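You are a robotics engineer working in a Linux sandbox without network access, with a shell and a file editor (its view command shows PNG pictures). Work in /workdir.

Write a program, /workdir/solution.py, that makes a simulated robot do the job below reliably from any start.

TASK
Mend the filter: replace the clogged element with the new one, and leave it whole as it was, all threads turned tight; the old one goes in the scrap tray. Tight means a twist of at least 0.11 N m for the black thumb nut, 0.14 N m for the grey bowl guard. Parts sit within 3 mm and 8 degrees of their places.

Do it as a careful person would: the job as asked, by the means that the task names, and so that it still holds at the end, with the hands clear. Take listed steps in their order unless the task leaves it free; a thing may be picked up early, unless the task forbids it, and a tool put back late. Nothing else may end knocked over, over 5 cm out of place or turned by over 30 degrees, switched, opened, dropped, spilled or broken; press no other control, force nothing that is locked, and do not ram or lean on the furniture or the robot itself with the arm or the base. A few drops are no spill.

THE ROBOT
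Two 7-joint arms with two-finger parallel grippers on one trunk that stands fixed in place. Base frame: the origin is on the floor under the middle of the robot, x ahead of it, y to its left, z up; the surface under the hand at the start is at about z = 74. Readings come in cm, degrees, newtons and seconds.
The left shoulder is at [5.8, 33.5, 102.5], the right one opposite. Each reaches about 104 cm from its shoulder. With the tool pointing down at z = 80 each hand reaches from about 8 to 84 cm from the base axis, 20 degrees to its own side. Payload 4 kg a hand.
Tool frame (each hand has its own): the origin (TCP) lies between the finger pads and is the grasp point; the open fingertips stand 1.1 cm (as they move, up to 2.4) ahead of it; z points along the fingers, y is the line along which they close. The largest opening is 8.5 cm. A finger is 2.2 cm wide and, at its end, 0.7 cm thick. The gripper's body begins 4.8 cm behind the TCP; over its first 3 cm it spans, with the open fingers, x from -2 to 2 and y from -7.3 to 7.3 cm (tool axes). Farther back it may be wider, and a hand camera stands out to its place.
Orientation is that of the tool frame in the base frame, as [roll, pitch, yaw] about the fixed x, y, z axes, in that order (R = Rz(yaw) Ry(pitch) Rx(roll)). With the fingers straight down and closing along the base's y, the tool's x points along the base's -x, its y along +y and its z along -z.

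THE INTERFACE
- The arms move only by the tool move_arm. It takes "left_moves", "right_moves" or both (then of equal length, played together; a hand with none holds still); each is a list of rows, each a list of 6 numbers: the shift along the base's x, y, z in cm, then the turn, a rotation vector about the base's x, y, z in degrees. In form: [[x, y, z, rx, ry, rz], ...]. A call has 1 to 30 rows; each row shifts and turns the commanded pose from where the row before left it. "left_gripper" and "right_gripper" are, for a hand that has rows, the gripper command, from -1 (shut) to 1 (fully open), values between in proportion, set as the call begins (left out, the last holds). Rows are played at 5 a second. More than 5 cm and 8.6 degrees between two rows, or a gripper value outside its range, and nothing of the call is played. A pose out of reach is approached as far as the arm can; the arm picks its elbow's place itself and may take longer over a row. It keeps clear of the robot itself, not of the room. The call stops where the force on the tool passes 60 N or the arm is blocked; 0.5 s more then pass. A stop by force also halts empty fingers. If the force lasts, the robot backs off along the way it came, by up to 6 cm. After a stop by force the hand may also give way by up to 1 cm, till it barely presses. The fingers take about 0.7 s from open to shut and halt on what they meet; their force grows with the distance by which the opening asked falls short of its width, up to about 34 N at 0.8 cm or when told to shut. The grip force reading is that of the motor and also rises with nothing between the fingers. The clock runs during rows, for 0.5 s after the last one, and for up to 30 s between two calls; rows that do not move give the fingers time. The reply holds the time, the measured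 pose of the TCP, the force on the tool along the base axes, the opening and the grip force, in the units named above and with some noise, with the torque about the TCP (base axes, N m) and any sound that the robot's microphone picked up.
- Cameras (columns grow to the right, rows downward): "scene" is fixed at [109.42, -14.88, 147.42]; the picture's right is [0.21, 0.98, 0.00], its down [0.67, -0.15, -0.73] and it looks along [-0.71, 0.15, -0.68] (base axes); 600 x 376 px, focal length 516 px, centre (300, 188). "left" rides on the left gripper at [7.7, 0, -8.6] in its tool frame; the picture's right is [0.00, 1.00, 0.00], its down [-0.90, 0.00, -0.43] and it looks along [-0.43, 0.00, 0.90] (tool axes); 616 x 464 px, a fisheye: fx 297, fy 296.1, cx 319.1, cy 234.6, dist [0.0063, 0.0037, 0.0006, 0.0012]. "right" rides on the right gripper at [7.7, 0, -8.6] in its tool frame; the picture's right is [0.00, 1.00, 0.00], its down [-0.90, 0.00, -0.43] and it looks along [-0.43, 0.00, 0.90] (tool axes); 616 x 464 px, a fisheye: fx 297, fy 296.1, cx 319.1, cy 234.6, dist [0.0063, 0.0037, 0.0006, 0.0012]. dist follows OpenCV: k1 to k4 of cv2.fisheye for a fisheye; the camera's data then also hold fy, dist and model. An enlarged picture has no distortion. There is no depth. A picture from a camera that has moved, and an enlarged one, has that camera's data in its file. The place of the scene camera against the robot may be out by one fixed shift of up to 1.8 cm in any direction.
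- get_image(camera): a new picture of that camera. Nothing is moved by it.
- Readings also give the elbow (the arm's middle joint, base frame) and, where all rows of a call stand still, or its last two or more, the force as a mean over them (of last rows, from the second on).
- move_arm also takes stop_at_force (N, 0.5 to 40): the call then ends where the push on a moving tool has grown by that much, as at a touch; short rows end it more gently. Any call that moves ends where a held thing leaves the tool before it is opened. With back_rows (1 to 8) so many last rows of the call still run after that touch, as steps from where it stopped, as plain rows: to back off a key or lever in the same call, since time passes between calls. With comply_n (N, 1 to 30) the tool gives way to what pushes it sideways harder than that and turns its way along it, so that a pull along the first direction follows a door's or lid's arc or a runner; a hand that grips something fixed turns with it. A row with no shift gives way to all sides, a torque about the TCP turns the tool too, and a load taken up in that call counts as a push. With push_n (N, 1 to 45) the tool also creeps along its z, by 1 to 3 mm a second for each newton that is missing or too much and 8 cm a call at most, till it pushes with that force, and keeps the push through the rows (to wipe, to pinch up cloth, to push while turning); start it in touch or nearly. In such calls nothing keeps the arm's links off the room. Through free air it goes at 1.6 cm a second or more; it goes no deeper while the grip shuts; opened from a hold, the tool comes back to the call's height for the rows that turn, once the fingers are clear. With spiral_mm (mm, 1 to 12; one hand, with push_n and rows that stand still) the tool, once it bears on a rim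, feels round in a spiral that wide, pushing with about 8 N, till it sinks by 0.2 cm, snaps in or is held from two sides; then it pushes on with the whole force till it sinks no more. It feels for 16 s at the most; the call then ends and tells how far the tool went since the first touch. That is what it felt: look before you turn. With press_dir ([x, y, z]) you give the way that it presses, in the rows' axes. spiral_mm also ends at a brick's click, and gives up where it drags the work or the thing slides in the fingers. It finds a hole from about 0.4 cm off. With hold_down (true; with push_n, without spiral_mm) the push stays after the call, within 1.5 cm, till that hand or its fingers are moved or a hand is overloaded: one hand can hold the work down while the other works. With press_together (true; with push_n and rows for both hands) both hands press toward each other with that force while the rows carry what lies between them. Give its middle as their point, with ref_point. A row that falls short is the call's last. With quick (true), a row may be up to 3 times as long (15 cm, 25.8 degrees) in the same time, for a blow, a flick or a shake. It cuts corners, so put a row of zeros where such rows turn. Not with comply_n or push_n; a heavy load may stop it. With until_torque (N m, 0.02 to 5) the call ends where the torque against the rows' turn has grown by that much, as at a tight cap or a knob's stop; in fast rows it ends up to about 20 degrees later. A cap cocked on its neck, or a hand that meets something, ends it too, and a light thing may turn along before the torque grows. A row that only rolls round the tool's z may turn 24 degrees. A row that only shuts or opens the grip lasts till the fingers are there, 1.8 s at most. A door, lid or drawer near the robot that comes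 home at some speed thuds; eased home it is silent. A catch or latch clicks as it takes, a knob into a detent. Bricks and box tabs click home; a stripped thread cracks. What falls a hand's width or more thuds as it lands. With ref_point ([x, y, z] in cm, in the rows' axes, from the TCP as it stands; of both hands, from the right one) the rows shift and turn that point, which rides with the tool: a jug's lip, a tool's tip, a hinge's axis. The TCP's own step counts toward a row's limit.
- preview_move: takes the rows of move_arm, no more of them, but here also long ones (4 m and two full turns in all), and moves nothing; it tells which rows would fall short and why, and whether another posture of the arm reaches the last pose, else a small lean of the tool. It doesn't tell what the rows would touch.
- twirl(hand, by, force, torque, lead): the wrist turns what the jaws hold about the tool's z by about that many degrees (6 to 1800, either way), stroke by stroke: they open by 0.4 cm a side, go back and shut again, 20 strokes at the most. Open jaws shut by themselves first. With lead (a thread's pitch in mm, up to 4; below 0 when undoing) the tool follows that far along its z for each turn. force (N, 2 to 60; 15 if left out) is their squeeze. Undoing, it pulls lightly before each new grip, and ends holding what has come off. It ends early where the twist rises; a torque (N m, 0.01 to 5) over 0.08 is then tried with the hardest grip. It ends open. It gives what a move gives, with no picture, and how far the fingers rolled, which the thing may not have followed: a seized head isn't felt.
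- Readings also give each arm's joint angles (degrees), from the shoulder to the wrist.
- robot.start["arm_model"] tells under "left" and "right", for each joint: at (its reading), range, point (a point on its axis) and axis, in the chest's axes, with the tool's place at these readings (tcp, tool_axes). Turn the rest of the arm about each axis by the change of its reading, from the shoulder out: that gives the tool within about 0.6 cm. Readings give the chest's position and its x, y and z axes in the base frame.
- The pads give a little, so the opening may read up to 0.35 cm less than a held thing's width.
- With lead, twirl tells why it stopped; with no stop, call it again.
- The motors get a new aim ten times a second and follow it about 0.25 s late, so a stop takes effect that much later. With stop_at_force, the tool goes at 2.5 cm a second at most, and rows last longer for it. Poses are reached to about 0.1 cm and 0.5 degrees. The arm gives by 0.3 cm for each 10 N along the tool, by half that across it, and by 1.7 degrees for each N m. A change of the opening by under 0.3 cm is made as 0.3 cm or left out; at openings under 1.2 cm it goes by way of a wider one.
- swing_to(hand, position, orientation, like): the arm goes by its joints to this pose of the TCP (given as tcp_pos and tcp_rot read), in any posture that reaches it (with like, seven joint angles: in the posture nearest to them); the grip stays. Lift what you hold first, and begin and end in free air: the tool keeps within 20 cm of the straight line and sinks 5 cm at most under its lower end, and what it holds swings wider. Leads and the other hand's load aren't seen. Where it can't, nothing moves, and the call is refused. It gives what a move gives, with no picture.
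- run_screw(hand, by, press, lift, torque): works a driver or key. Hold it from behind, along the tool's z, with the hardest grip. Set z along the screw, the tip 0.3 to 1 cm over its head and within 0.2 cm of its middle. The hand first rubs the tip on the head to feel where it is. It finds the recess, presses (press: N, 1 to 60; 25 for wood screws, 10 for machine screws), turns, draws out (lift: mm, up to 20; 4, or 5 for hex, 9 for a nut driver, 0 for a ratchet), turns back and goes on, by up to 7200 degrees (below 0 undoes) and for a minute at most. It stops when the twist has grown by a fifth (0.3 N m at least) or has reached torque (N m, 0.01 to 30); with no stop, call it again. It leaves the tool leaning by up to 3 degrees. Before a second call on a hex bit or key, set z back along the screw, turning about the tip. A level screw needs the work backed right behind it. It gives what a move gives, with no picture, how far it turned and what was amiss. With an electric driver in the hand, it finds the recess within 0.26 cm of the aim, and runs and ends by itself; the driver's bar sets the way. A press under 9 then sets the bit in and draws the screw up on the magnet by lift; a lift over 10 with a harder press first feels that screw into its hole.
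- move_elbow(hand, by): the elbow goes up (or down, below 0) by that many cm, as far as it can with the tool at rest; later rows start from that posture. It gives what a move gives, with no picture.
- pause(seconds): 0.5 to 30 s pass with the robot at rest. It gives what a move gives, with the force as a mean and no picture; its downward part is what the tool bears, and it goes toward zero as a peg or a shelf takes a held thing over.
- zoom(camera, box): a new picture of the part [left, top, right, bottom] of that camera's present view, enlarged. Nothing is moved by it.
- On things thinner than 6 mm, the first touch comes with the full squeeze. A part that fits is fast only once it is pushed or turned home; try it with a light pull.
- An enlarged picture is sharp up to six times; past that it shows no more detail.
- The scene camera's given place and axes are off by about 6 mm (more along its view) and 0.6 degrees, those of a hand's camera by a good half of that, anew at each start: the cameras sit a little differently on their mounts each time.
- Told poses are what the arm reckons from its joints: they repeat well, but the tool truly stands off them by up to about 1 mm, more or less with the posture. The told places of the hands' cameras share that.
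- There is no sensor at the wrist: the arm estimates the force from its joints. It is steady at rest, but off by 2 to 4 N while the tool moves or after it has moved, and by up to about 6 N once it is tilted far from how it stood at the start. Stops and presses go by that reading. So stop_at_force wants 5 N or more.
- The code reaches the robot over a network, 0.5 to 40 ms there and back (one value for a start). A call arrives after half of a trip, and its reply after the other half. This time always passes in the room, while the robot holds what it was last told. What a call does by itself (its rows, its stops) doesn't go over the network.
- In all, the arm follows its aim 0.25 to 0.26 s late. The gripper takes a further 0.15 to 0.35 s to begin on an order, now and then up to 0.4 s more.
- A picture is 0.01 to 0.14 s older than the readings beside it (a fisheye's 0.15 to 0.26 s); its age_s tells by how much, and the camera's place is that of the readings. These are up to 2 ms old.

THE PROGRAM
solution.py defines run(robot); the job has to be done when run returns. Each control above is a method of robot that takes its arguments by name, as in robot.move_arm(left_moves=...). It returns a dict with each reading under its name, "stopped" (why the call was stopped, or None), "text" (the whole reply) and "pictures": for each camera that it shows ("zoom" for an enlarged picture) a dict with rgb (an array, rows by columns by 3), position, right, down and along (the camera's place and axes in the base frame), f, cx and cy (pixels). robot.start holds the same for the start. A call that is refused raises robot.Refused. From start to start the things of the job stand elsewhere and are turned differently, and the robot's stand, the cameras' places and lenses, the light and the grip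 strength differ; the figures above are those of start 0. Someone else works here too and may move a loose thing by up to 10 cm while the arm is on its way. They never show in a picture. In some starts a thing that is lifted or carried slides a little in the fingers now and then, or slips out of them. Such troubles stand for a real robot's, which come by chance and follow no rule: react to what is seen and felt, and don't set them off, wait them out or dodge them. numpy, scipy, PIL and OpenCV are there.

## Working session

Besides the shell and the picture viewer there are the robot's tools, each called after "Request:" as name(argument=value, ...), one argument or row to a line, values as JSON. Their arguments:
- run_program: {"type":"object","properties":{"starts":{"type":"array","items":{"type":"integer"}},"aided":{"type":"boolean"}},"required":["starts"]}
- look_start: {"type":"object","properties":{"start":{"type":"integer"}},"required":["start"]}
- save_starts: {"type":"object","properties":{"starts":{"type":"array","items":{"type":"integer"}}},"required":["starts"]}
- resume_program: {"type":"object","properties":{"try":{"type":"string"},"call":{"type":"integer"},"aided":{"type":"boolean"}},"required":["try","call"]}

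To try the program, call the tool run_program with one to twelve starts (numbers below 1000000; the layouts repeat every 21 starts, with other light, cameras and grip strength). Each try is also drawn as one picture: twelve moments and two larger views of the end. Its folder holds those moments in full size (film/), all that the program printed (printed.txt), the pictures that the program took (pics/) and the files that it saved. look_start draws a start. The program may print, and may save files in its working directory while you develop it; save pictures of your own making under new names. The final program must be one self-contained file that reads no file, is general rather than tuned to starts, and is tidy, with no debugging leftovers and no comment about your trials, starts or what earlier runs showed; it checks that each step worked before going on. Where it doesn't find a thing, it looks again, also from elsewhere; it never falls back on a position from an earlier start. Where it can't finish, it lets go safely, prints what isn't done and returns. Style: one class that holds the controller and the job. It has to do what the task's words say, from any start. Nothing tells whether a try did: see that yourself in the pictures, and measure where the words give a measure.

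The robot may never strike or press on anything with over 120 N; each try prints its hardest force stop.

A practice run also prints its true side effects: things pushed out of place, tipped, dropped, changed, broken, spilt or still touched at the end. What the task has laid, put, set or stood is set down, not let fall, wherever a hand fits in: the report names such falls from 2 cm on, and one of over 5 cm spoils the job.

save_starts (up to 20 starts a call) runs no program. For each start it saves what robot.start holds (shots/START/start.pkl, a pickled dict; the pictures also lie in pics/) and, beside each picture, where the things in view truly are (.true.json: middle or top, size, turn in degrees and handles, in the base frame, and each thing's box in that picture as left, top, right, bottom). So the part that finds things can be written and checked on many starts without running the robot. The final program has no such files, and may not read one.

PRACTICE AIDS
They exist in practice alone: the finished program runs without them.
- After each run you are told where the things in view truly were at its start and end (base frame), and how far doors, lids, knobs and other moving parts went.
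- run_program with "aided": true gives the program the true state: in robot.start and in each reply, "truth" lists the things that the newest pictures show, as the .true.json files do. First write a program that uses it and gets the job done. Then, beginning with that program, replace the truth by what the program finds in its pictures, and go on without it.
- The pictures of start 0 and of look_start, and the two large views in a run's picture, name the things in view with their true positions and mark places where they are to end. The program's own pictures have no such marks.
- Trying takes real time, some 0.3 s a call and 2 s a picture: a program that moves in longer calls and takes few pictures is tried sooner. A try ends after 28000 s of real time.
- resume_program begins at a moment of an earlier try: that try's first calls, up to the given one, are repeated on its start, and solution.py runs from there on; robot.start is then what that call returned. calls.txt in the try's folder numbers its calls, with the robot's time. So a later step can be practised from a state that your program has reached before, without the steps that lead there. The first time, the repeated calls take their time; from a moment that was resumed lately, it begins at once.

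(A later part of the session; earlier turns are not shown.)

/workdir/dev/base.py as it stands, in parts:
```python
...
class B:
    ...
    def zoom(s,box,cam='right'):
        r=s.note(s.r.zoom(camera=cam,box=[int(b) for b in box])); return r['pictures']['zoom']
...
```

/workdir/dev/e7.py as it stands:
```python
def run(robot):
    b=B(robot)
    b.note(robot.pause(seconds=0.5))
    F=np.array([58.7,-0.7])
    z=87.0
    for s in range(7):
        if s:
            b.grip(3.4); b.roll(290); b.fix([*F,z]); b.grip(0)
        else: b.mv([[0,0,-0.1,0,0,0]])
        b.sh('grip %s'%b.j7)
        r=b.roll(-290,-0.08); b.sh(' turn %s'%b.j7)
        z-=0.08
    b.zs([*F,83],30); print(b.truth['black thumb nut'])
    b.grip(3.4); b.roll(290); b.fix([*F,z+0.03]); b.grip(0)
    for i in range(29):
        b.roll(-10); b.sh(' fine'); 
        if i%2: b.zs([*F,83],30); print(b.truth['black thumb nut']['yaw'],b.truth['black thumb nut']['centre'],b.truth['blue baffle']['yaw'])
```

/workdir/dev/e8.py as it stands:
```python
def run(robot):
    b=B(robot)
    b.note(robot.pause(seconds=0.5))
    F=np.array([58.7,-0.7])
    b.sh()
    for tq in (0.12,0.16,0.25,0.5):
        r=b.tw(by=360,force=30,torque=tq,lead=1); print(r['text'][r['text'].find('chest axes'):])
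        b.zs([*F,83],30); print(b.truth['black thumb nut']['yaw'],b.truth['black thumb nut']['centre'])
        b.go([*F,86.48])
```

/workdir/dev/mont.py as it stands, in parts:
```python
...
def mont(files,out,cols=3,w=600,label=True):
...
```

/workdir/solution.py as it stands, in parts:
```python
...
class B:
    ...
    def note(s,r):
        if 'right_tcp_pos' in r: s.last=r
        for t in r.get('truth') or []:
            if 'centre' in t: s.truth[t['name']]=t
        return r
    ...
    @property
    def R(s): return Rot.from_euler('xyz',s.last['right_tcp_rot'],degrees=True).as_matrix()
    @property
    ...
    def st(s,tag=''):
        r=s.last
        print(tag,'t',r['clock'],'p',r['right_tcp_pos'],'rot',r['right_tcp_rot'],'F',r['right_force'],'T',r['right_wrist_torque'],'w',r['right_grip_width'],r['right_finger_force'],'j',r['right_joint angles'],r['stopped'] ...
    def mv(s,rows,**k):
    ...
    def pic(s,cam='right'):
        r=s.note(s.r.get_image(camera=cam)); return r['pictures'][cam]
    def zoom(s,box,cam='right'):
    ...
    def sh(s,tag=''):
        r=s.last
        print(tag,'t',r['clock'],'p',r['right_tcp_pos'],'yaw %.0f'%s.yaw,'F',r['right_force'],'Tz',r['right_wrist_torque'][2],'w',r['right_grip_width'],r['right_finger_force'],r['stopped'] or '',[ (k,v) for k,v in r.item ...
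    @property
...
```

```bash
cd /workdir; d=$(ls -d runs/* | tail -1); cut -c1-130 $d/printed.txt | head -28
```

```text
grip t 691.4 p [39.61, -1.35, 80.66] yaw 180 F [-2.0, -2.1, 3.8] Tz -0.05 w 4.0 31.0  
in t 699.6 p [58.73, -0.76, 86.88] yaw 180 F [-0.6, -1.1, -0.6] Tz -0.02 w 3.97 30.2  
in t 701.8 p [58.74, -0.63, 85.26] yaw 180 F [-0.4, -1.7, 1.5] Tz 0.01 w 3.97 29.4 stopped in row 8 (right hand): the force on the
   TRUE clear filter cover [58.7, -0.6, 83.0] 0 [78.6, 87.4]
   TRUE clear filter cover [58.7, -0.6, 83.0] 0 [78.6, 87.4]
grip t 712.2 p [46.72, 5.75, 80.97] yaw 180 F [-0.2, -1.7, 2.9] Tz 0.01 w 4.77 30.7  
in t 720.7 p [58.67, -0.69, 87.9] yaw 180 F [-0.8, -1.2, -0.5] Tz 0.06 w 4.77 30.1  
in t 723.0 p [58.65, -0.69, 86.14] yaw 180 F [-0.1, 0.1, 1.4] Tz -0.01 w 4.77 31.3 stopped in row 9 (right hand): the force on the
{'name': 'grey bowl guard', 'centre': [58.7, -0.7, 83.1], 'size': [5.6, 5.6, 7.8], 'yaw': 138.0, 'tilt': 0, 'foot_top_z': [79.2, 8
grip t 723.8 p [58.65, -0.69, 86.14] yaw 180 F [-0.5, -0.5, 3.4] Tz -0.01 w 4.77 30.6  
 turn 80.0 t 725.0 p [58.67, -0.68, 86.1] yaw 122 F [-2.3, -2.2, 2.8] Tz -0.02 w 4.77 30.4  
 turn 22.0 t 726.2 p [58.69, -0.68, 86.1] yaw 64 F [-1.4, -0.8, 2.1] Tz -0.17 w 4.77 30.8  
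 turn -35.0 t 727.5 p [58.7, -0.69, 86.07] yaw 6 F [-1.4, -2.6, 3.2] Tz 0.01 w 4.77 31.0  
 turn -93.0 t 729.0 p [58.71, -0.7, 86.02] yaw -52 F [0.3, 0.0, 2.4] Tz 0.01 w 4.77 30.6  
 turn -151.0 t 730.6 p [58.69, -0.7, 85.98] yaw -110 F [-0.9, -1.6, 3.9] Tz 0.09 w 4.77 30.4  
-151.0 [58.7, -0.7, 82.9]
grip t 739.8 p [58.77, -0.67, 85.96] yaw 180 F [-0.4, -1.9, 0.7] Tz 0.08 w 4.77 30.0  
 turn 151.0 t 741.0 p [58.73, -0.75, 85.91] yaw 122 F [-0.5, -1.7, 1.4] Tz -0.05 w 4.77 30.4  
 turn 93.0 t 742.2 p [58.67, -0.76, 85.89] yaw 64 F [-4.6, -1.0, 0.4] Tz 0.07 w 4.77 30.2  
 turn 35.0 t 743.5 p [58.62, -0.69, 85.84] yaw 6 F [-5.3, -3.4, 0.2] Tz 0.02 w 4.77 30.7  
 turn -23.0 t 745.0 p [58.65, -0.65, 85.81] yaw -52 F [-4.7, -1.8, -0.2] Tz 0.06 w 4.77 30.1  
 turn -81.0 t 747.3 p [58.73, -0.62, 85.79] yaw -110 F [-2.0, 3.1, 0.5] Tz 0.04 w 4.77 30.9  
-81.0 [58.7, -0.7, 82.8]
grip t 756.6 p [58.59, -0.71, 85.8] yaw 180 F [-2.2, -1.6, 1.0] Tz 0.02 w 4.77 30.7  
 turn -110.0 t 757.5 p [58.62, -0.67, 85.79] yaw 151 F [-3.0, -0.6, 0.4] Tz -0.07 w 4.77 30.7  
 turn -139.0 t 758.5 p [58.65, -0.63, 85.77] yaw 122 F [-1.5, 2.3, 0.5] Tz 0.03 w 4.77 30.7  
 turn -168.0 t 759.5 p [58.69, -0.61, 85.76] yaw 93 F [0.1, 3.3, -0.2] Tz -0.03 w 4.77 30.6  
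 turn 163.0 t 760.4 p [58.72, -0.62, 85.73] yaw 64 F [1.2, 3.0, 0.9] Tz -0.11 w 4.77 30.9  
```

```bash
cd /workdir; cat > dev/geo.py <<'E'
import numpy as np, cv2, json, glob
def load(f):
    p=json.load(open(f.replace('.png','.json')))
    p={k:(np.array(v,float) if isinstance(v,list) else v) for k,v in p.items()}
    p['rgb']=cv2.imread(f)[:,:,::-1].copy(); return p
def project(p,X):
    d=np.asarray(X,float)-p['position']; x,y,z=d@p['right'],d@p['down'],d@p['along']
    if p.get('model')=='fisheye':
        r=np.hypot(x,y)+1e-9; th=np.arctan2(r,z); k=p['dist']
        t=th*(1+k[0]*th**2+k[1]*th**4+k[2]*th**6+k[3]*th**8)
        return np.stack([p['cx']+p['f']*t*x/r,p['cy']+p['fy']*t*y/r],-1)
    return np.stack([p['cx']+p['f']*x/z,p['cy']+p['f']*y/z],-1)
def plan(p,c,z,half,res):
    g=np.arange(-half,half+res/2,res); X,Y=np.meshgrid(c[0]+g,c[1]+g)
    uv=project(p,np.stack([X,Y,np.full_like(X,z)],-1)).astype(np.float32)
    return cv2.remap(p['rgb'],uv[...,0]-.5,uv[...,1]-.5,cv2.INTER_LINEAR)
E
ls runs/012_start4/pics/*zoom.png; python3 - <<'E'
import sys; sys.path.insert(0,'dev')
from geo import *; from mont import mont
import os
L=[('runs/004_start4/pics/007_zoom.png',(58.7,-.7),86.6),('runs/008_start4/pics/067_zoom.png',(46.7,5.7),81.8),('runs/008_start4/pics/071_zoom.png',(58.7,-.7),86.2),('runs/008_start4/pics/093_zoom.png',(39.6,-1.4),81.6),
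('runs/011_start4/pics/230_zoom.png',(46,-7.8),75.2),('runs/011_start4/pics/255_zoom.png',(50.9,-12.7),74.9),('runs/011_start4/pics/259_zoom.png',(58.7,-.7),83)]
z=sorted(glob.glob('runs/012_start4/pics/*zoom.png'))
L.append((z[0],(64.2,-13.3),77.2))
ims=[]
for f,c,zz in L:
    im=plan(load(f),c,zz,3,0.0125)[:,:,::-1].copy()
    for k in range(7): cv2.line(im,(k*80,0),(k*80,8),(0,255,0),1)
    ims.append(im)
mont(ims,'pics/m.png',4,481)
E
```

```text
runs/012_start4/pics/325_zoom.png
runs/012_start4/pics/335_zoom.png
runs/012_start4/pics/339_zoom.png
runs/012_start4/pics/344_zoom.png
runs/012_start4/pics/353_zoom.png
runs/012_start4/pics/357_zoom.png
runs/012_start4/pics/362_zoom.png
runs/012_start4/pics/372_zoom.png
```

View /workdir/pics/m.png

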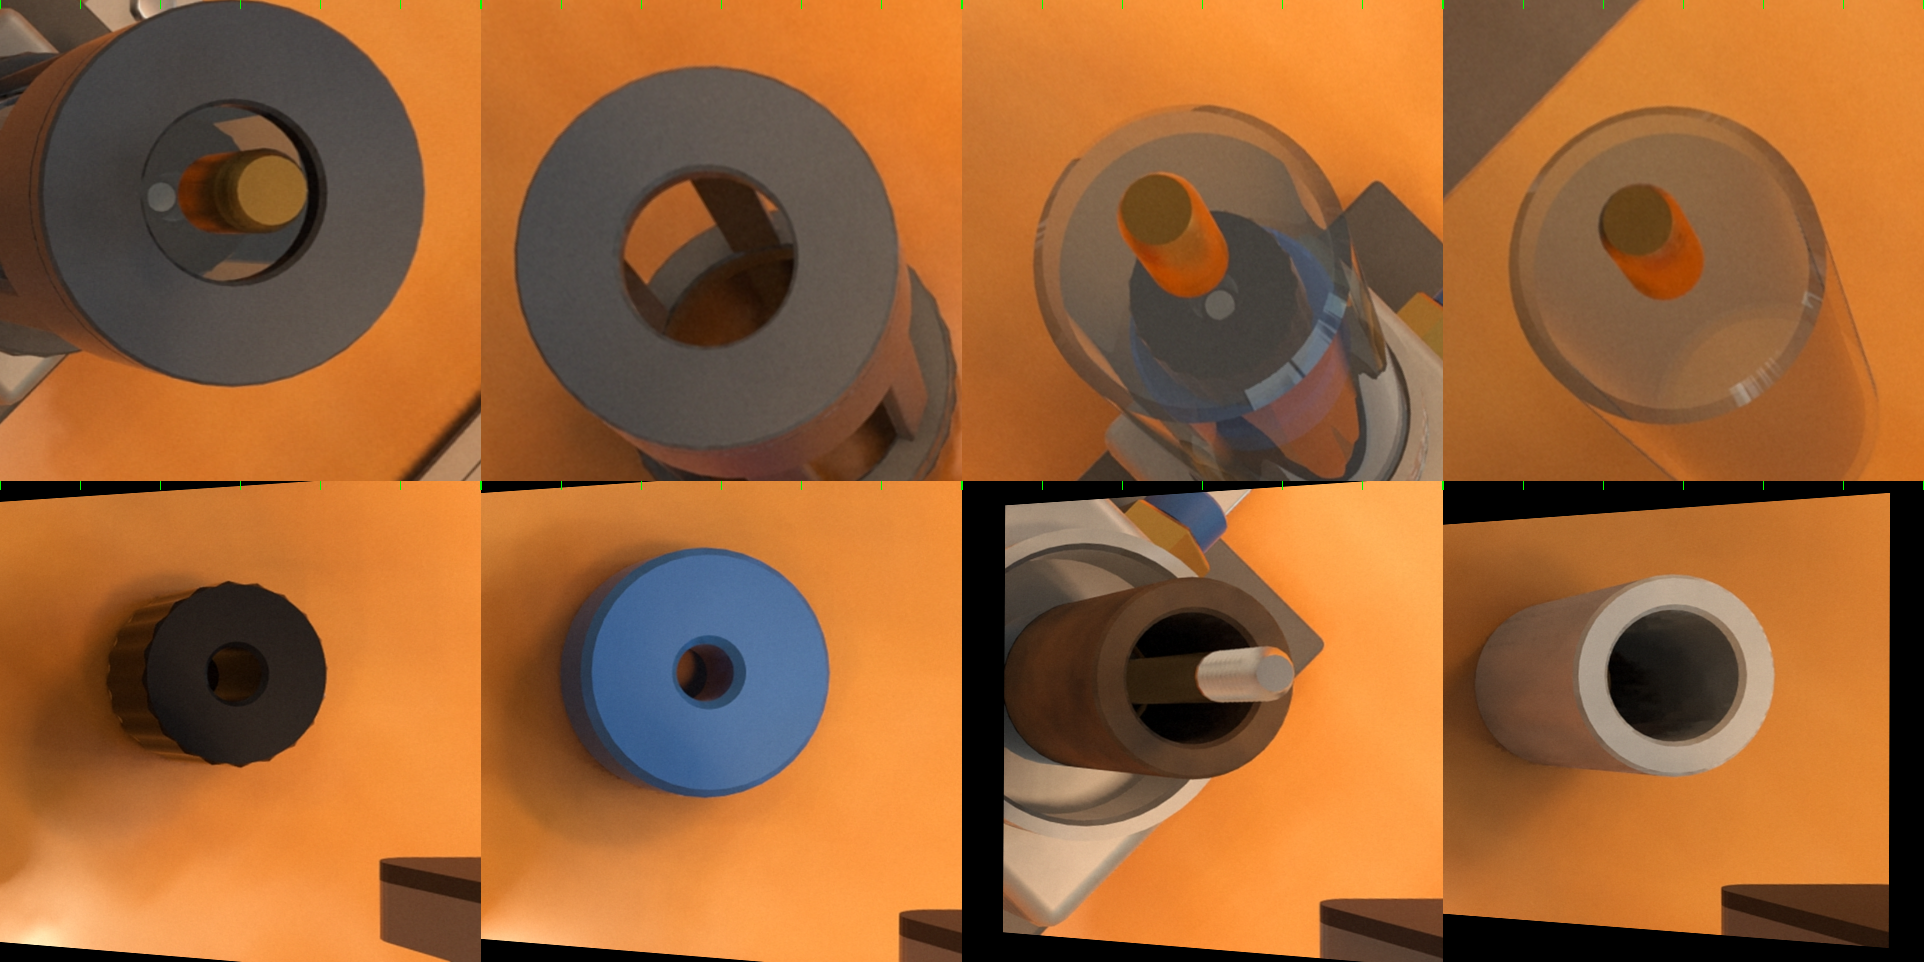

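```bash
cd /workdir; df -h /workdir | tail -1; cat > dev/aided.py <<'E'
import numpy as np, cv2, json
from types import SimpleNamespace as NS
from scipy.spatial.transform import Rotation as Rot
TABLE=74.0
def down(yaw,lean=0,head=0):
    c,s=np.cos(np.radians(yaw)),np.sin(np.radians(yaw))
    R=np.array([[c,s,0],[s,-c,0],[0,0,-1.]])
    h=np.radians(head)
    return Rot.from_rotvec(np.radians(lean)*np.array([np.sin(h),-np.cos(h),0])).as_matrix()@R
def project(p,X):
    d=np.asarray(X,float)-p['position']; x,y,z=d@p['right'],d@p['down'],d@p['along']
    r=np.hypot(x,y)+1e-9; th=np.arctan2(r,z); k=p['dist']
    t=th*(1+k[0]*th**2+k[1]*th**4+k[2]*th**6+k[3]*th**8)
    return np.stack([p['cx']+p['f']*t*x/r,p['cy']+p['fy']*t*y/r],-1)
P=dict(guard=NS(name='grey bowl guard',w=4.8,h=7.8,seat=4.8,grip=6.8,pitch=.2,turns=2,over=13.4,top=7.8),
 cover=NS(name='clear filter cover',w=4.0,h=8.8,seat=4.6,grip=6.6,over=11.1,top=7.6),
 nut=NS(name='black thumb nut',w=2.3,h=1.2,seat=9.9,grip=2.55,pitch=.1,turns=6,over=10.8,top=1.2),
 baffle=NS(name='blue baffle',w=3.1,h=.9,seat=9.0,grip=2.5,over=10.8,top=.9),
 old=NS(name='clogged element',w=2.5,h=3.2,seat=5.8,grip=3.4,over=10.8,top=3.2),
 new=NS(name='new element',w=2.5,h=3.2,seat=5.8,grip=3.4,over=10.8,top=3.2))
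class Lost(Exception): pass
class J:
    def __init__(s,robot):
        s.r=robot; s.truth={}; s.log=[]; s.held=None; s.take(robot.start)
        s.aim=s.p; s.aimR=s.R; s.yaw=180.; s.lean=0; s.head=0
        c=robot.start['pictures']['right']; s.cam=dict(c); R=s.R
        s.camt={k:R.T@(c[k]-(s.p if k=='position' else 0)) for k in('position','right','down','along')}
    def take(s,r):
        if 'right_tcp_pos' in r: s.last=r
        for t in r.get('truth') or []:
            if 'centre' in t: s.truth[t['name']]=t
        ex={k:v for k,v in r.items() if not k.startswith(('left','right','chest','text','truth','pictures','clock','stopped','arm_m'))}
        if ex: print('   EXTRA',r.get('clock'),ex)
        return r
    p=property(lambda s:np.array(s.last['right_tcp_pos'],float))
    R=property(lambda s:Rot.from_euler('xyz',s.last['right_tcp_rot'],degrees=True).as_matrix())
    w=property(lambda s:s.last['right_grip_width'])
    def sh(s,tag):
        r=s.last; print(tag,'t',r['clock'],r['right_tcp_pos'],'yaw %.0f'%s.yaw,'F',r['right_force'],'Tz',r['right_wrist_torque'][2],'w',s.w,r['right_finger_force'],'j7',r['right_joint angles'][6],'el',r['right_elbow'],(r['stopped'] or '')[:70])
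    def rows(s,rows,**k):
        while rows:
            part,rows=rows[:30],rows[30:]
            r=s.take(s.r.move_arm(right_moves=[[float(v) for v in x] for x in part],**k))
            if r['stopped']:
                s.aim=s.p; s.aimR=s.R
                if 'as much as was asked' not in r['stopped']: print('   STOP',r['clock'],r['stopped'])
                break
            for x in part:
                s.aim=s.aim+x[:3]; s.aimR=Rot.from_rotvec(x[3:],degrees=True).as_matrix()@s.aimR
        if s.held and s.w<s.held.w-.5:
            h=s.held; s.held=None; s.sh('LOST '+h.name); raise Lost(h)
        return r
    def go(s,p,yaw=None,lean=None,head=None,step=3.5,still=0,**k):
        a=np.array([s.yaw,s.lean,s.head],float)
        b=np.array([s.yaw if yaw is None else yaw,s.lean if lean is None else lean,s.head if head is None else head],float)
        if s.lean==0: a[2]=b[2]
        d=np.array(p,float)-s.aim
        n=int(max(1,np.ceil(np.linalg.norm(d)/step),np.ceil((abs(b-a)[:2].sum())/7.5)))
        rows=[]; R0=s.aimR
        for i in range(1,n+1):
            R1=down(*(a+(b-a)*i/n)); rows.append([*(d/n),*Rot.from_matrix(R1@R0.T).as_rotvec(degrees=True)]); R0=R1
        s.yaw,s.lean,s.head=b
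        return s.rows(rows+[[0]*6]*still,**k)
    def settle(s,p):
        R=down(s.yaw,s.lean,s.head)
        for i in range(3):
            d=np.array(p)-s.p; f=Rot.from_matrix(R@s.R.T).as_rotvec(degrees=True)
            if np.linalg.norm(d)<.05 and np.linalg.norm(f[:2])<.3: break
            s.rows([[*d,*f]]); s.aim=np.array(p,float); s.aimR=R
    def roll(s,deg,dz=0,**k):
        n=int(np.ceil(abs(deg)/23.9)); s.yaw+=deg
        return s.rows([[0,0,dz/n,0,0,deg/n]]*n,**k)
    def grip(s,w): return s.rows([[0]*6],right_gripper=float(np.clip(w/8.5*2-1,-1,1)))
    def note(s,tag,r):
        s.take(r); s.log.append(dict(tag=tag,p=s.last['right_tcp_pos'],rot=s.last['right_tcp_rot'],w=s.w,t=s.last['clock'],truth=r.get('truth')))
        json.dump(s.log,open('log.json','w'))
    def pic(s,tag,cam='right'): s.note(tag,s.r.get_image(camera=cam))
    def zoom(s,tag,X,rad):
        c=dict(s.cam); R=s.R
        for k,v in s.camt.items(): c[k]=R@v+(s.p if k=='position' else 0)
        u=project(c,X); h=max(40,rad/np.linalg.norm(X-c['position'])*297)
        s.note(tag,s.r.zoom(camera='right',box=[int(v) for v in(max(0,u[0]-h),max(0,u[1]-h),min(616,u[0]+h),min(464,u[1]+h))]))
    def T(s,part): return s.truth[part.name]
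    def inhand(s,part,tag):
        s.zoom('held %s %s'%(part.name,tag),s.p+[0,0,part.top-part.grip],part.w/2+1)
        t=s.T(part); d=s.R.T@(np.array(t['centre'])-s.p)
        print('  held',part.name,tag,'t',s.last['clock'],'off',(d-[0,0,part.grip-part.h/2]).round(2),'tilt',t['tilt'],'w',s.w)
    def heading(s,xy): return np.degrees(np.arctan2(xy[1]+33,xy[0]-6))
    def lift_off(s,part):
        F=s.F; H=s.heading(F); z=TABLE+part.seat+part.grip
        s.go([*F,max(z+4,90)],H+90,still=2,right_gripper=(part.w+2)/4.25-1); s.zoom('on '+part.name,np.array([*F,TABLE+part.seat+part.top]),part.w/2+1)
        if hasattr(part,'pitch'):
            s.go([*F,z+1],H-115); s.go([*F,z],step=1); done=0
            for k in range(14):
                s.settle([*F,z]); s.grip(0); s.roll(239,part.pitch*239/360); done+=239; z+=part.pitch*239/360
                if done>part.turns*360-30:
                    z0=s.p[2]; s.rows([[0,0,.12,0,0,0]]*3+[[0]*6]*2); s.sh(' pull %d dz %.2f'%(done,s.p[2]-z0))
                    if s.p[2]-z0>.22 and s.last['right_force'][2]>-3.5: break
                    s.rows([[0,0,-.12,0,0,0]]*3)
                s.grip(part.w+1.2); s.roll(-239)
        else:
            s.go([*F,z],step=1.5); s.settle([*F,z]); s.grip(0)
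        s.held=part; s.sh('got '+part.name)
        s.go([*F,TABLE+part.over+1.2+part.grip],step=1.2,still=2); s.inhand(part,'lifted')
    def put(s,part,xy,floor=TABLE):
        z=floor+part.grip
        s.go([*xy,s.aim[2]],s.heading(xy)+90 if floor==TABLE else None,step=3); s.go([*xy,z+1.5],step=3,still=2); s.inhand(part,'over table')
        s.go([*xy,z-.5],step=.3,stop_at_force=5); s.sh('down'); s.held=None
        s.grip(part.w+1.6); s.go([*xy,92],step=3,still=2)
    def fetch(s,part):
        xy=np.array(s.T(part)['centre'][:2])
        for k in range(4):
            H=s.heading(xy); reach=np.hypot(xy[0]-6,xy[1]+33); lean=0 if reach<71 else np.degrees(np.arcsin((reach-70)/31))
            d=xy-s.F; yaw=H+90
            if np.linalg.norm(d)<10:
                a=np.degrees(np.arctan2(d[1],d[0])); yaw=H+(a-H+180)%360-180; yaw=np.clip(yaw,H-150,H+150)
            if lean: yaw=H
            s.go([*xy,90],yaw,lean,H,still=2,right_gripper=(part.w+2)/4.25-1); s.pic('far '+part.name)
            t=s.T(part); new=np.array(t['centre'][:2])
            if t['tilt']>10: print('TIPPED',t); s.pic('tipped','scene'); raise SystemError
            if np.linalg.norm(new-xy)>.5: print('  MOVED(far)',part.name,xy,new); xy=new; continue
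            xy=new; foot=t['foot_top_z'][0]
            s.go([*xy,foot+part.h+4.5],still=2); s.zoom('near '+part.name,np.array([*xy,foot+part.top]),part.w/2+1.2)
            new=np.array(s.T(part)['centre'][:2])
            if np.linalg.norm(new-xy)>.5: print('  MOVED(near)',part.name,xy,new); xy=new; s.go([*s.aim[:2],90]); continue
            g=np.array([*xy,foot+part.grip-2.])-2*down(s.yaw,s.lean,s.head)[:,2]
            s.go(g,step=1,stop_at_force=8); s.settle(g); s.grip(0); s.sh('got '+part.name)
            if abs(s.w-part.w)<.3: s.held=part; s.off=s.p-[*xy,foot]; s.inhand(part,'gripped'); return
            s.grip(part.w+2); s.go([*s.aim[:2],90])
        raise SystemError
    def fit(s,part):
        F=np.array([*s.F,0])+s.off; up=lambda z:F+[0,0,TABLE+z]
        s.go([*s.aim[:2],up(part.over+1.2)[2]],step=3); s.go(up(part.over+1.2),None if s.lean else s.heading(s.F)+115,step=3,still=2); s.inhand(part,'over filter')
        s.settle(up(part.over+1.2))
        rest=part.seat+getattr(part,'pitch',0)*getattr(part,'turns',0)
        s.go(up(rest-.5),step=.5,stop_at_force=6); s.sh('in %s err %.2f'%(part.name,s.p[2]-up(rest)[2]))
        if hasattr(part,'pitch'):
            z=s.p[2]-.1; s.rows([[0,0,-.1,0,0,0]]); s.held=None
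            for k in range(int((part.turns*360+60)/239)+1):
                if k: s.grip(part.w+1.2); s.roll(239); s.settle([*s.F,z+.05]); s.grip(0)
                s.roll(-239,-part.pitch*239/360); z-=part.pitch*239/360; z=max(z,up(part.seat)[2]-.05)
            s.sh('tight')
        s.held=None; s.grip(part.w+1.6); s.go([*s.aim[:2],max(s.aim[2]+4,90)],still=2); s.zoom('fitted '+part.name,np.array([*s.F,TABLE+part.seat+part.top]),part.w/2+1); print('  ',s.T(part))
    def run(s):
        s.F=F=np.array(s.T(P['guard'])['centre'][:2]); fy=np.radians(s.T(P['guard'])['yaw'])
        u=np.array([np.cos(fy),np.sin(fy)]); v=np.array([-u[1],u[0]])
        d=np.array([24,33,116])-s.last['left_tcp_pos']
        s.take(s.r.move_arm(left_moves=[[*map(float,d/10),0,0,6]]*10))
        s.go([48,-6,108],180,10,0,still=2); s.pic('survey')
        H=s.heading(F)
        s.go([*F,96],H+135,0,0,still=2); s.pic('above')
        for a,z in((135,94),(45,90),(-45,94),(-135,90)):
            s.go([*F,z],H+a,still=2); s.pic('round'); s.zoom('calib',np.array([*F,86.6]),3.4)
        tray=np.array(s.truth['scrap tray']['centre'][:2]); E=np.array(s.T(P['new'])['centre'][:2])
        spots={}; obst=[(F,13.5),(tray,13),(E,9)]
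        C=[F+a*u+b*v for a in np.arange(-25,20,1.) for b in np.arange(-14,3,1.)]
        C=sorted([c for c in C if np.hypot(c[0]-6,c[1]+33)<66],key=lambda c:np.linalg.norm(c-F))
        for k in('nut','baffle','cover','guard'):
            for sc in(1,.85,.7):
                ok=[c for c in C if all(np.linalg.norm(c-o)>r*sc for o,r in obst)]
                if ok: break
            spots[k]=ok[0]; obst.append((ok[0],8 if k=='nut' else 10.5))
        print(spots)
        for k in('guard','cover','nut','baffle','old'):
            s.lift_off(P[k])
            for t in range(3):
                try:
                    if not s.held: s.fetch(P[k]); s.go([*s.aim[:2],92])
                    if k=='old':
                        s.go([*tray,92],s.heading(tray)+90,still=2); s.pic('tray'); new=np.array(s.truth['scrap tray']['centre'][:2])
                        if np.linalg.norm(new-tray)>.5: print('  MOVED tray',tray,new); tray=new
                        s.put(P[k],tray,74.4); s.pic('in tray')
                    else: s.put(P[k],spots[k])
                    break
                except Lost: s.after(P[k])
        for k in('new','baffle','nut','cover','guard'):
            for t in range(3):
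                try: s.fetch(P[k]); s.fit(P[k]); break
                except Lost: s.after(P[k])
        s.pic('end')
    def after(s,part):
        s.pic('lost'); print('  at once',s.T(part)); s.take(s.r.pause(seconds=2)); s.pic('lost','scene'); s.go([*s.aim[:2],94],still=2); s.pic('lost'); print('  later',s.T(part))
def run(robot):
    j=J(robot)
    try: j.run()
    except Lost as e: j.after(e.args[0])
    except SystemError: print('gave up')
E
cp dev/aided.py solution.py
```

```text
/dev/vda        252G  1.6G   80G   2% /
```

Request:
run_program(
  starts=[0,7],
  aided=true,
)

```text
start 0: the program ran to its end; ended at 553 s after 355 calls; force stops 0; side effects: none; picture: runs/017_start0/film.png
truly, at the start (base frame, cm): new element middle [56.9, -4.9, 75.6], turned 168.0 degrees; clear filter cover middle [57.0, 6.0, 83.0], turned 0.0 degrees; grey bowl guard middle [57.0, 6.0, 82.7], turned 0.0 degrees; clogged element middle [57.0, 6.0, 81.4], turned 0.0 degrees; scrap tray top [36.0, 9.0, 74.4], turned 0.0 degrees; leaflet middle [57.7, 28.1, 87.3], turned 3.0 degrees; scrap tray middle [36.0, 9.0, 75.4], turned 0.0 degrees
truly, at the end (base frame, cm): new element middle [57.1, 6.0, 81.4], turned -159.0 degrees; clear filter cover middle [57.1, 6.0, 83.0], turned 19.0 degrees; black thumb nut middle [57.0, 6.0, 84.5], turned -160.0 degrees; grey bowl guard middle [57.0, 6.0, 82.7], turned -7.0 degrees; clogged element middle [36.0, 9.1, 76.0], turned 16.0 degrees; scrap tray top [36.0, 9.0, 74.4], turned 0.0 degrees; leaflet middle [57.7, 28.1, 87.3], turned 3.0 degrees; scrap tray middle [36.0, 9.0, 75.4], turned 0.0 degrees
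.3, 0.7, 0.4] Tz -0.18 w 2.24 33.7 j7 96.1 el [40.2, -20.11, 123.3] stopped in row 4 (right hand): the force on the tool changed by as muc
tight t 457.1 [57.02, 6.03, 86.41] yaw -87 F [3.9, 1.2, 1.0] Tz 0.14 w 2.24 33.8 j7 -100.9 el [27.0, -2.42, 122.3] 
   EXTRA None {'7.48 times; it has an f, cx and cy of its own': ''}
   {'name': 'black thumb nut', 'centre': [57.0, 6.0, 84.5], 'size': [2.3, 2.3, 1.2], 'yaw': -160.0, 'tilt': 0, 'foot_top_z': [83.9, 85.1]}
   EXTRA None {'taken': ''}
   EXTRA None {'5.14 times; it has an f, cx and cy of its own': ''}
got clear filter cover t 475.3 [37.89, -3.93, 80.68] yaw 132 F [0.1, 1.1, -0.7] Tz -0.04 w 3.92 33.6 j7 94.5 el [23.6, -16.01, 136.7] 
   EXTRA None {'3.09 times; it has an f, cx and cy of its own': ''}
  held clear filter cover gripped t 475.3 off [-0.07 -0.03  0.08] tilt 0 w 3.92
   EXTRA None {'3.09 times; it has an f, cx and cy of its own': ''}
  held clear filter cover over filter t 479.4 off [-0.04 -0.06  0.07] tilt 0 w 3.92
in clear filter cover err 0.03 t 485.7 [56.99, 6.01, 85.31] yaw 152 F [-0.1, 0.1, 0.5] Tz -0.13 w 3.92 33.5 j7 116.7 el [33.51, -12.09, 126.48] stopped in row 17 (right hand): the force on the tool changed by as mu
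   EXTRA None {'4.82 times; it has an f, cx and cy of its own': ''}
   {'name': 'clear filter cover', 'centre': [57.0, 6.0, 83.0], 'size': [4.0, 4.0, 8.8], 'yaw': 28.0, 'tilt': 0, 'foot_top_z': [78.6, 87.4]}
   EXTRA None {'taken': ''}
   EXTRA None {'4.14 times; it has an f, cx and cy of its own': ''}
got grey bowl guard t 498.0 [46.81, 5.93, 80.77] yaw 134 F [-0.7, 0.4, 1.3] Tz -0.06 w 4.76 33.1 j7 93.8 el [27.89, -10.79, 130.7] 
   EXTRA None {'2.68 times; it has an f, cx and cy of its own': ''}
  held grey bowl guard gripped t 498.0 off [ 0.06  0.03 -0.23] tilt 3 w 4.76
   EXTRA None {'2.68 times; it has an f, cx and cy of its own': ''}
  held grey bowl guard over filter t 501.2 off [ 0.11  0.04 -0.26] tilt 3 w 4.76
in grey bowl guard err 0.33 t 508.1 [56.99, 5.85, 86.4] yaw 152 F [0.6, 1.1, -0.2] Tz -0.12 w 4.76 33.5 j7 115.9 el [33.3, -12.52, 127.1] stopped in row 20 (right hand): the force on the tool changed by as mu
tight t 550.4 [57.03, 6.0, 85.86] yaw -87 F [-0.4, -3.2, -0.2] Tz 0.02 w 4.76 34.0 j7 -101.3 el [27.09, -2.39, 122.09] 
   EXTRA None {'4.11 times; it has an f, cx and cy of its own': ''}
   {'name': 'grey bowl guard', 'centre': [57.0, 6.0, 82.7], 'size': [5.6, 5.6, 7.8], 'yaw': -7.0, 'tilt': 0, 'foot_top_z': [78.8, 86.6]}
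   EXTRA None {'taken': ''}

start 7: the program ran to its end; ended at 577 s after 349 calls; force stops 0; side effects: none; picture: runs/017_start7/film.png
truly, at the start (base frame, cm): new element middle [84.7, -9.5, 75.6], turned 119.0 degrees; clear filter cover middle [65.8, -0.7, 83.0], turned -45.0 degrees; grey bowl guard middle [65.8, -0.7, 82.7], turned -45.0 degrees; clogged element middle [65.8, -0.7, 81.4], turned -45.0 degrees; scrap tray top [53.0, 16.3, 74.4], turned -45.0 degrees; scrap tray middle [53.0, 16.3, 75.4], turned -45.0 degrees; leaflet middle [82.2, 13.5, 87.3], turned -46.0 degrees
truly, at the end (base frame, cm): new element middle [65.8, -0.7, 81.4], turned 120.0 degrees; clear filter cover middle [65.8, -0.7, 83.0], turned -22.0 degrees; black thumb nut middle [65.8, -0.7, 84.5], turned 149.0 degrees; grey bowl guard middle [65.8, -0.7, 82.7], turned -179.0 degrees; clogged element middle [52.9, 16.3, 76.0], turned -28.0 degrees; scrap tray top [53.0, 16.3, 74.4], turned -45.0 degrees; leaflet middle [82.2, 13.5, 87.3], turned -46.0 degrees; scrap tray middle [53.0, 16.3, 75.4], turned -45.0 degrees
4] Tz 0.03 w 2.24 29.4 j7 101.0 el [43.22, -22.31, 118.99] stopped in row 4 (right hand): the force on the tool changed by as muc
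tight t 482.2 [65.78, -0.62, 86.35] yaw -96 F [-1.3, 0.5, -0.5] Tz 0.05 w 2.27 29.4 j7 -109.1 el [35.51, -8.81, 120.2] 
   EXTRA None {'7.46 times; it has an f, cx and cy of its own': ''}
   {'name': 'black thumb nut', 'centre': [65.8, -0.7, 84.5], 'size': [2.3, 2.3, 1.2], 'yaw': 149.0, 'tilt': 0, 'foot_top_z': [83.9, 85.1]}
   EXTRA None {'taken': ''}
   EXTRA None {'5.05 times; it has an f, cx and cy of its own': ''}
got clear filter cover t 499.2 [67.9, -14.1, 80.59] yaw 107 F [-2.0, -2.4, -0.3] Tz -0.01 w 3.95 30.0 j7 95.3 el [39.89, -21.0, 124.19] 
   EXTRA None {'3.06 times; it has an f, cx and cy of its own': ''}
  held clear filter cover gripped t 499.2 off [-0.02 -0.   -0.01] tilt 0 w 3.95
   EXTRA None {'3.06 times; it has an f, cx and cy of its own': ''}
  held clear filter cover over filter t 502.7 off [-0.02 -0.03 -0.04] tilt 0 w 3.95
in clear filter cover err 0.02 t 507.0 [65.84, -0.7, 85.21] yaw 143 F [0.4, -0.9, -0.5] Tz 0.01 w 3.95 29.3 j7 116.5 el [38.82, -15.4, 122.21] stopped in row 17 (right hand): the force on the tool changed by as mu
   EXTRA None {'4.76 times; it has an f, cx and cy of its own': ''}
   {'name': 'clear filter cover', 'centre': [65.8, -0.7, 83.0], 'size': [4.0, 4.0, 8.8], 'yaw': -22.0, 'tilt': 0, 'foot_top_z': [78.6, 87.4]}
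   EXTRA None {'taken': ''}
   EXTRA None {'4.11 times; it has an f, cx and cy of its own': ''}
got grey bowl guard t 519.9 [45.43, 5.58, 80.87] yaw 134 F [-0.3, 0.3, 2.4] Tz 0.06 w 4.76 29.3 j7 92.3 el [27.6, -11.4, 131.4] 
   EXTRA None {'2.66 times; it has an f, cx and cy of its own': ''}
  held grey bowl guard gripped t 519.9 off [ 0.04 -0.01  0.07] tilt 0 w 4.76
   EXTRA None {'2.66 times; it has an f, cx and cy of its own': ''}
  held grey bowl guard over filter t 524.0 off [ 0.05 -0.05  0.12] tilt 0 w 4.76
in grey bowl guard err 0.03 t 531.3 [65.79, -0.7, 86.1] yaw 143 F [1.2, -0.5, 0.2] Tz -0.06 w 4.76 29.5 j7 116.4 el [38.52, -15.42, 122.59] stopped in row 20 (right hand): the force on the tool changed by as mu
tight t 574.8 [65.79, -0.7, 85.6] yaw -96 F [-0.9, -0.4, -0.7] Tz 0.14 w 4.76 29.7 j7 -108.7 el [35.39, -8.51, 119.91] 
   EXTRA None {'4.04 times; it has an f, cx and cy of its own': ''}
   {'name': 'grey bowl guard', 'centre': [65.8, -0.7, 82.7], 'size': [5.6, 5.6, 7.8], 'yaw': -179.0, 'tilt': 0, 'foot_top_z': [78.8, 86.6]}
   EXTRA None {'taken': ''}
```

```bash
cd /workdir; for d in $(ls -d runs/* | tail -2); do echo $d; cut -c1-190 $d/printed.txt | grep -v "^down" | head -48; done
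```

```text
runs/017_start0
   EXTRA None {'taken': ''}
   EXTRA None {'taken': ''}
   EXTRA None {'taken': ''}
   EXTRA None {'5.30 times; it has an f, cx and cy of its own': ''}
   EXTRA None {'taken': ''}
   EXTRA None {'4.10 times; it has an f, cx and cy of its own': ''}
   EXTRA None {'taken': ''}
   EXTRA None {'5.25 times; it has an f, cx and cy of its own': ''}
   EXTRA None {'taken': ''}
   EXTRA None {'4.08 times; it has an f, cx and cy of its own': ''}
{'nut': array([46., -2.]), 'baffle': array([66., -6.]), 'cover': array([38., -4.]), 'guard': array([47.,  6.])}
   EXTRA None {'4.10 times; it has an f, cx and cy of its own': ''}
 pull 717 dz 0.00 t 65.5 [56.97, 6.02, 86.07] yaw 161 F [-2.4, 0.7, -6.9] Tz -0.05 w 4.76 33.7 j7 101.5 el [42.0, -21.3, 120.99] 
 pull 956 dz 0.30 t 81.7 [56.99, 6.03, 86.4] yaw 161 F [0.8, 0.0, -1.3] Tz -0.16 w 4.76 33.3 j7 100.2 el [42.31, -21.71, 120.6] 
got grey bowl guard t 81.7 [56.99, 6.03, 86.4] yaw 161 F [0.8, 0.0, -1.3] Tz -0.16 w 4.76 33.3 j7 100.2 el [42.31, -21.71, 120.6] 
   EXTRA None {'2.68 times; it has an f, cx and cy of its own': ''}
  held grey bowl guard lifted t 84.2 off [-0.04 -0.04 -0.  ] tilt 0 w 4.76
   EXTRA None {'2.68 times; it has an f, cx and cy of its own': ''}
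  held grey bowl guard over table t 87.6 off [-0.03  0.03 -0.04] tilt 0 w 4.76
   EXTRA None {'4.79 times; it has an f, cx and cy of its own': ''}
got clear filter cover t 98.3 [56.99, 6.01, 85.21] yaw 127 F [0.9, 0.3, 0.3] Tz 0.03 w 3.95 34.1 j7 68.1 el [41.4, -20.81, 121.7] 
   EXTRA None {'3.09 times; it has an f, cx and cy of its own': ''}
  held clear filter cover lifted t 100.7 off [-0.01 -0.06  0.23] tilt 0 w 3.92
   EXTRA None {'3.09 times; it has an f, cx and cy of its own': ''}
  held clear filter cover over table t 104.7 off [-0.   -0.    0.27] tilt 0 w 3.92
   EXTRA None {'7.48 times; it has an f, cx and cy of its own': ''}
 pull 2151 dz 0.00 t 228.4 [56.99, 6.05, 87.1] yaw 161 F [0.9, 2.0, -10.1] Tz -0.15 w 2.24 33.9 j7 101.1 el [41.78, -21.28, 121.32] 
 pull 2390 dz 0.33 t 243.1 [56.98, 5.97, 87.47] yaw 161 F [1.4, 0.7, -1.4] Tz -0.21 w 2.24 34.0 j7 102.9 el [41.11, -21.08, 122.39] 
got black thumb nut t 243.1 [56.98, 5.97, 87.47] yaw 161 F [1.4, 0.7, -1.4] Tz -0.21 w 2.24 34.0 j7 102.9 el [41.11, -21.08, 122.39] 
   EXTRA None {'5.65 times; it has an f, cx and cy of its own': ''}
  held black thumb nut lifted t 244.2 off [-0.02 -0.06 -0.  ] tilt 0 w 2.24
   EXTRA None {'5.65 times; it has an f, cx and cy of its own': ''}
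  held black thumb nut over table t 247.6 off [-0.02  0.01  0.01] tilt 0 w 2.24
   EXTRA None {'6.56 times; it has an f, cx and cy of its own': ''}
got blue baffle t 258.1 [57.02, 6.0, 85.46] yaw 127 F [0.4, 0.5, -0.3] Tz 0.02 w 3.08 33.5 j7 70.7 el [40.59, -19.98, 122.71] 
   EXTRA None {'4.83 times; it has an f, cx and cy of its own': ''}
  held blue baffle lifted t 259.6 off [ 0.01  0.03 -0.02] tilt 0 w 3.08
   EXTRA None {'4.83 times; it has an f, cx and cy of its own': ''}
  held blue baffle over table t 262.9 off [-0.05 -0.01 -0.04] tilt 0 w 3.08
   EXTRA None {'7.59 times; it has an f, cx and cy of its own': ''}
got clogged element t 274.0 [56.97, 5.97, 83.19] yaw 127 F [-0.3, 0.2, 0.7] Tz -0.08 w 2.49 34.1 j7 70.6 el [40.8, -19.98, 122.21] 
   EXTRA None {'4.86 times; it has an f, cx and cy of its own': ''}
  held clogged element lifted t 276.1 off [ 0.04 -0.06 -0.01] tilt 0 w 2.49
   EXTRA None {'taken': ''}
   EXTRA None {'4.86 times; it has an f, cx and cy of its own': ''}
  held clogged element over table t 281.1 off [ 0.04 -0.06 -0.03] tilt 0 w 2.49
   EXTRA None {'taken': ''}
   EXTRA None {'taken': ''}
runs/017_start7
   EXTRA None {'taken': ''}
   EXTRA None {'taken': ''}
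   EXTRA None {'taken': ''}
   EXTRA None {'5.25 times; it has an f, cx and cy of its own': ''}
   EXTRA None {'taken': ''}
   EXTRA None {'4.08 times; it has an f, cx and cy of its own': ''}
   EXTRA None {'taken': ''}
   EXTRA None {'5.25 times; it has an f, cx and cy of its own': ''}
   EXTRA None {'taken': ''}
   EXTRA None {'4.08 times; it has an f, cx and cy of its own': ''}
{'nut': array([52.36497116,  1.42132034]), 'baffle': array([53.77918472, -7.06396103]), 'cover': array([ 67.92132034, -14.13502884]), 'guard': array([45.29390335,  5.66396103])}
   EXTRA None {'4.08 times; it has an f, cx and cy of its own': ''}
 pull 717 dz 0.00 t 70.6 [65.73, -0.68, 86.02] yaw 152 F [-0.8, 1.1, -4.6] Tz -0.05 w 4.76 30.0 j7 109.2 el [43.31, -22.8, 119.1] 
 pull 956 dz 0.38 t 87.0 [65.83, -0.72, 86.42] yaw 152 F [-0.3, -2.7, -2.8] Tz -0.03 w 4.76 29.7 j7 109.8 el [43.12, -22.41, 119.19] 
got grey bowl guard t 87.0 [65.83, -0.72, 86.42] yaw 152 F [-0.3, -2.7, -2.8] Tz -0.03 w 4.76 29.7 j7 109.8 el [43.12, -22.41, 119.19] 
   EXTRA None {'2.66 times; it has an f, cx and cy of its own': ''}
  held grey bowl guard lifted t 89.5 off [-0.08 -0.   -0.01] tilt 1 w 4.76
   EXTRA None {'2.66 times; it has an f, cx and cy of its own': ''}
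  held grey bowl guard over table t 93.6 off [-0.04 -0.04 -0.01] tilt 0 w 4.76
   EXTRA None {'4.78 times; it has an f, cx and cy of its own': ''}
got clear filter cover t 106.1 [65.77, -0.74, 85.24] yaw 118 F [0.0, 0.1, -0.7] Tz -0.06 w 3.95 29.6 j7 77.1 el [42.81, -21.78, 119.59] 
   EXTRA None {'3.07 times; it has an f, cx and cy of its own': ''}
  held clear filter cover lifted t 108.4 off [0.04 0.   0.05] tilt 0 w 3.95
   EXTRA None {'3.07 times; it has an f, cx and cy of its own': ''}
  held clear filter cover over table t 111.9 off [-0.03  0.    0.03] tilt 0 w 3.95
   EXTRA None {'7.48 times; it has an f, cx and cy of its own': ''}
 pull 2151 dz 0.00 t 243.2 [65.79, -0.72, 86.98] yaw 152 F [0.3, -0.2, -11.3] Tz -0.11 w 2.24 30.2 j7 108.9 el [43.28, -22.7, 118.99] 
 pull 2390 dz 0.30 t 258.6 [65.83, -0.65, 87.52] yaw 152 F [-1.1, -1.2, 0.0] Tz -0.15 w 2.24 30.3 j7 109.1 el [43.19, -22.5, 119.21] 
got black thumb nut t 258.6 [65.83, -0.65, 87.52] yaw 152 F [-1.1, -1.2, 0.0] Tz -0.15 w 2.24 30.3 j7 109.1 el [43.19, -22.5, 119.21] 
   EXTRA None {'5.65 times; it has an f, cx and cy of its own': ''}
  held black thumb nut lifted t 259.7 off [ 0.01 -0.03  0.02] tilt 0 w 2.24
   EXTRA None {'5.59 times; it has an f, cx and cy of its own': ''}
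  held black thumb nut over table t 263.0 off [-0.02 -0.08  0.02] tilt 0 w 2.24
   EXTRA None {'6.57 times; it has an f, cx and cy of its own': ''}
got blue baffle t 275.5 [65.77, -0.68, 85.5] yaw 118 F [-0.6, -1.6, -1.1] Tz -0.07 w 3.01 29.7 j7 76.7 el [42.88, -21.81, 119.39] 
   EXTRA None {'4.83 times; it has an f, cx and cy of its own': ''}
  held blue baffle lifted t 277.0 off [-0.04 -0.07 -0.04] tilt 0 w 3.01
   EXTRA None {'4.83 times; it has an f, cx and cy of its own': ''}
  held blue baffle over table t 280.4 off [-0.02  0.01  0.02] tilt 0 w 3.01
   EXTRA None {'7.57 times; it has an f, cx and cy of its own': ''}
got clogged element t 292.5 [65.79, -0.68, 83.21] yaw 118 F [-0.6, -1.2, -2.9] Tz 0.01 w 2.42 29.9 j7 76.1 el [43.28, -22.0, 118.7] 
   EXTRA None {'4.78 times; it has an f, cx and cy of its own': ''}
  held clogged element lifted t 294.6 off [-0.01  0.01  0.01] tilt 0 w 2.42
   EXTRA None {'taken': ''}
   EXTRA None {'4.78 times; it has an f, cx and cy of its own': ''}
  held clogged element over table t 299.7 off [ 0.04 -0.02 -0.03] tilt 0 w 2.42
   EXTRA None {'taken': ''}
   EXTRA None {'taken': ''}
```

```bash
cd /workdir; for d in runs/017*; do ls -l --time-style=full-iso $d | cut -c30-; ls -l --time-style=full-iso $d/pics | sed -n '2p;20p;60p;100p;$p' | cut -c30-; ls $d/pics/*.png | wc -l; done
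```

```text
137 1970-01-01 00:00:00.000000000 +0000 calls.txt
096 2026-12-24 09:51:51.652728167 +0000 film
938 1970-01-01 00:00:00.000000000 +0000 film.png
445 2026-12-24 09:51:31.148729088 +0000 log.json
096 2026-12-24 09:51:31.121014977 +0000 pics
445 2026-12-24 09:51:31.136729088 +0000 printed.txt
458 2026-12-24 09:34:10.496132583 +0000 solution.py
67 1970-01-01 00:00:00.000000000 +0000 000_left.json
71 1970-01-01 00:00:00.000000000 +0000 015_right.json
71 1970-01-01 00:00:00.000000000 +0000 208_right.json
93 1970-01-01 00:00:00.000000000 +0000 354_zoom.json
69 1970-01-01 00:00:00.000000000 +0000 398_right.png
56

012 1970-01-01 00:00:00.000000000 +0000 calls.txt
096 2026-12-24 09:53:21.372724137 +0000 film
730 1970-01-01 00:00:00.000000000 +0000 film.png
457 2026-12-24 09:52:59.628725114 +0000 log.json
096 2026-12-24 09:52:59.609304259 +0000 pics
554 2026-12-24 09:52:59.620725114 +0000 printed.txt
458 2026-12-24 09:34:53.398192385 +0000 solution.py
68 1970-01-01 00:00:00.000000000 +0000 000_left.json
75 1970-01-01 00:00:00.000000000 +0000 015_right.json
72 1970-01-01 00:00:00.000000000 +0000 219_right.json
95 1970-01-01 00:00:00.000000000 +0000 351_zoom.json
74 1970-01-01 00:00:00.000000000 +0000 391_right.png
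56
```

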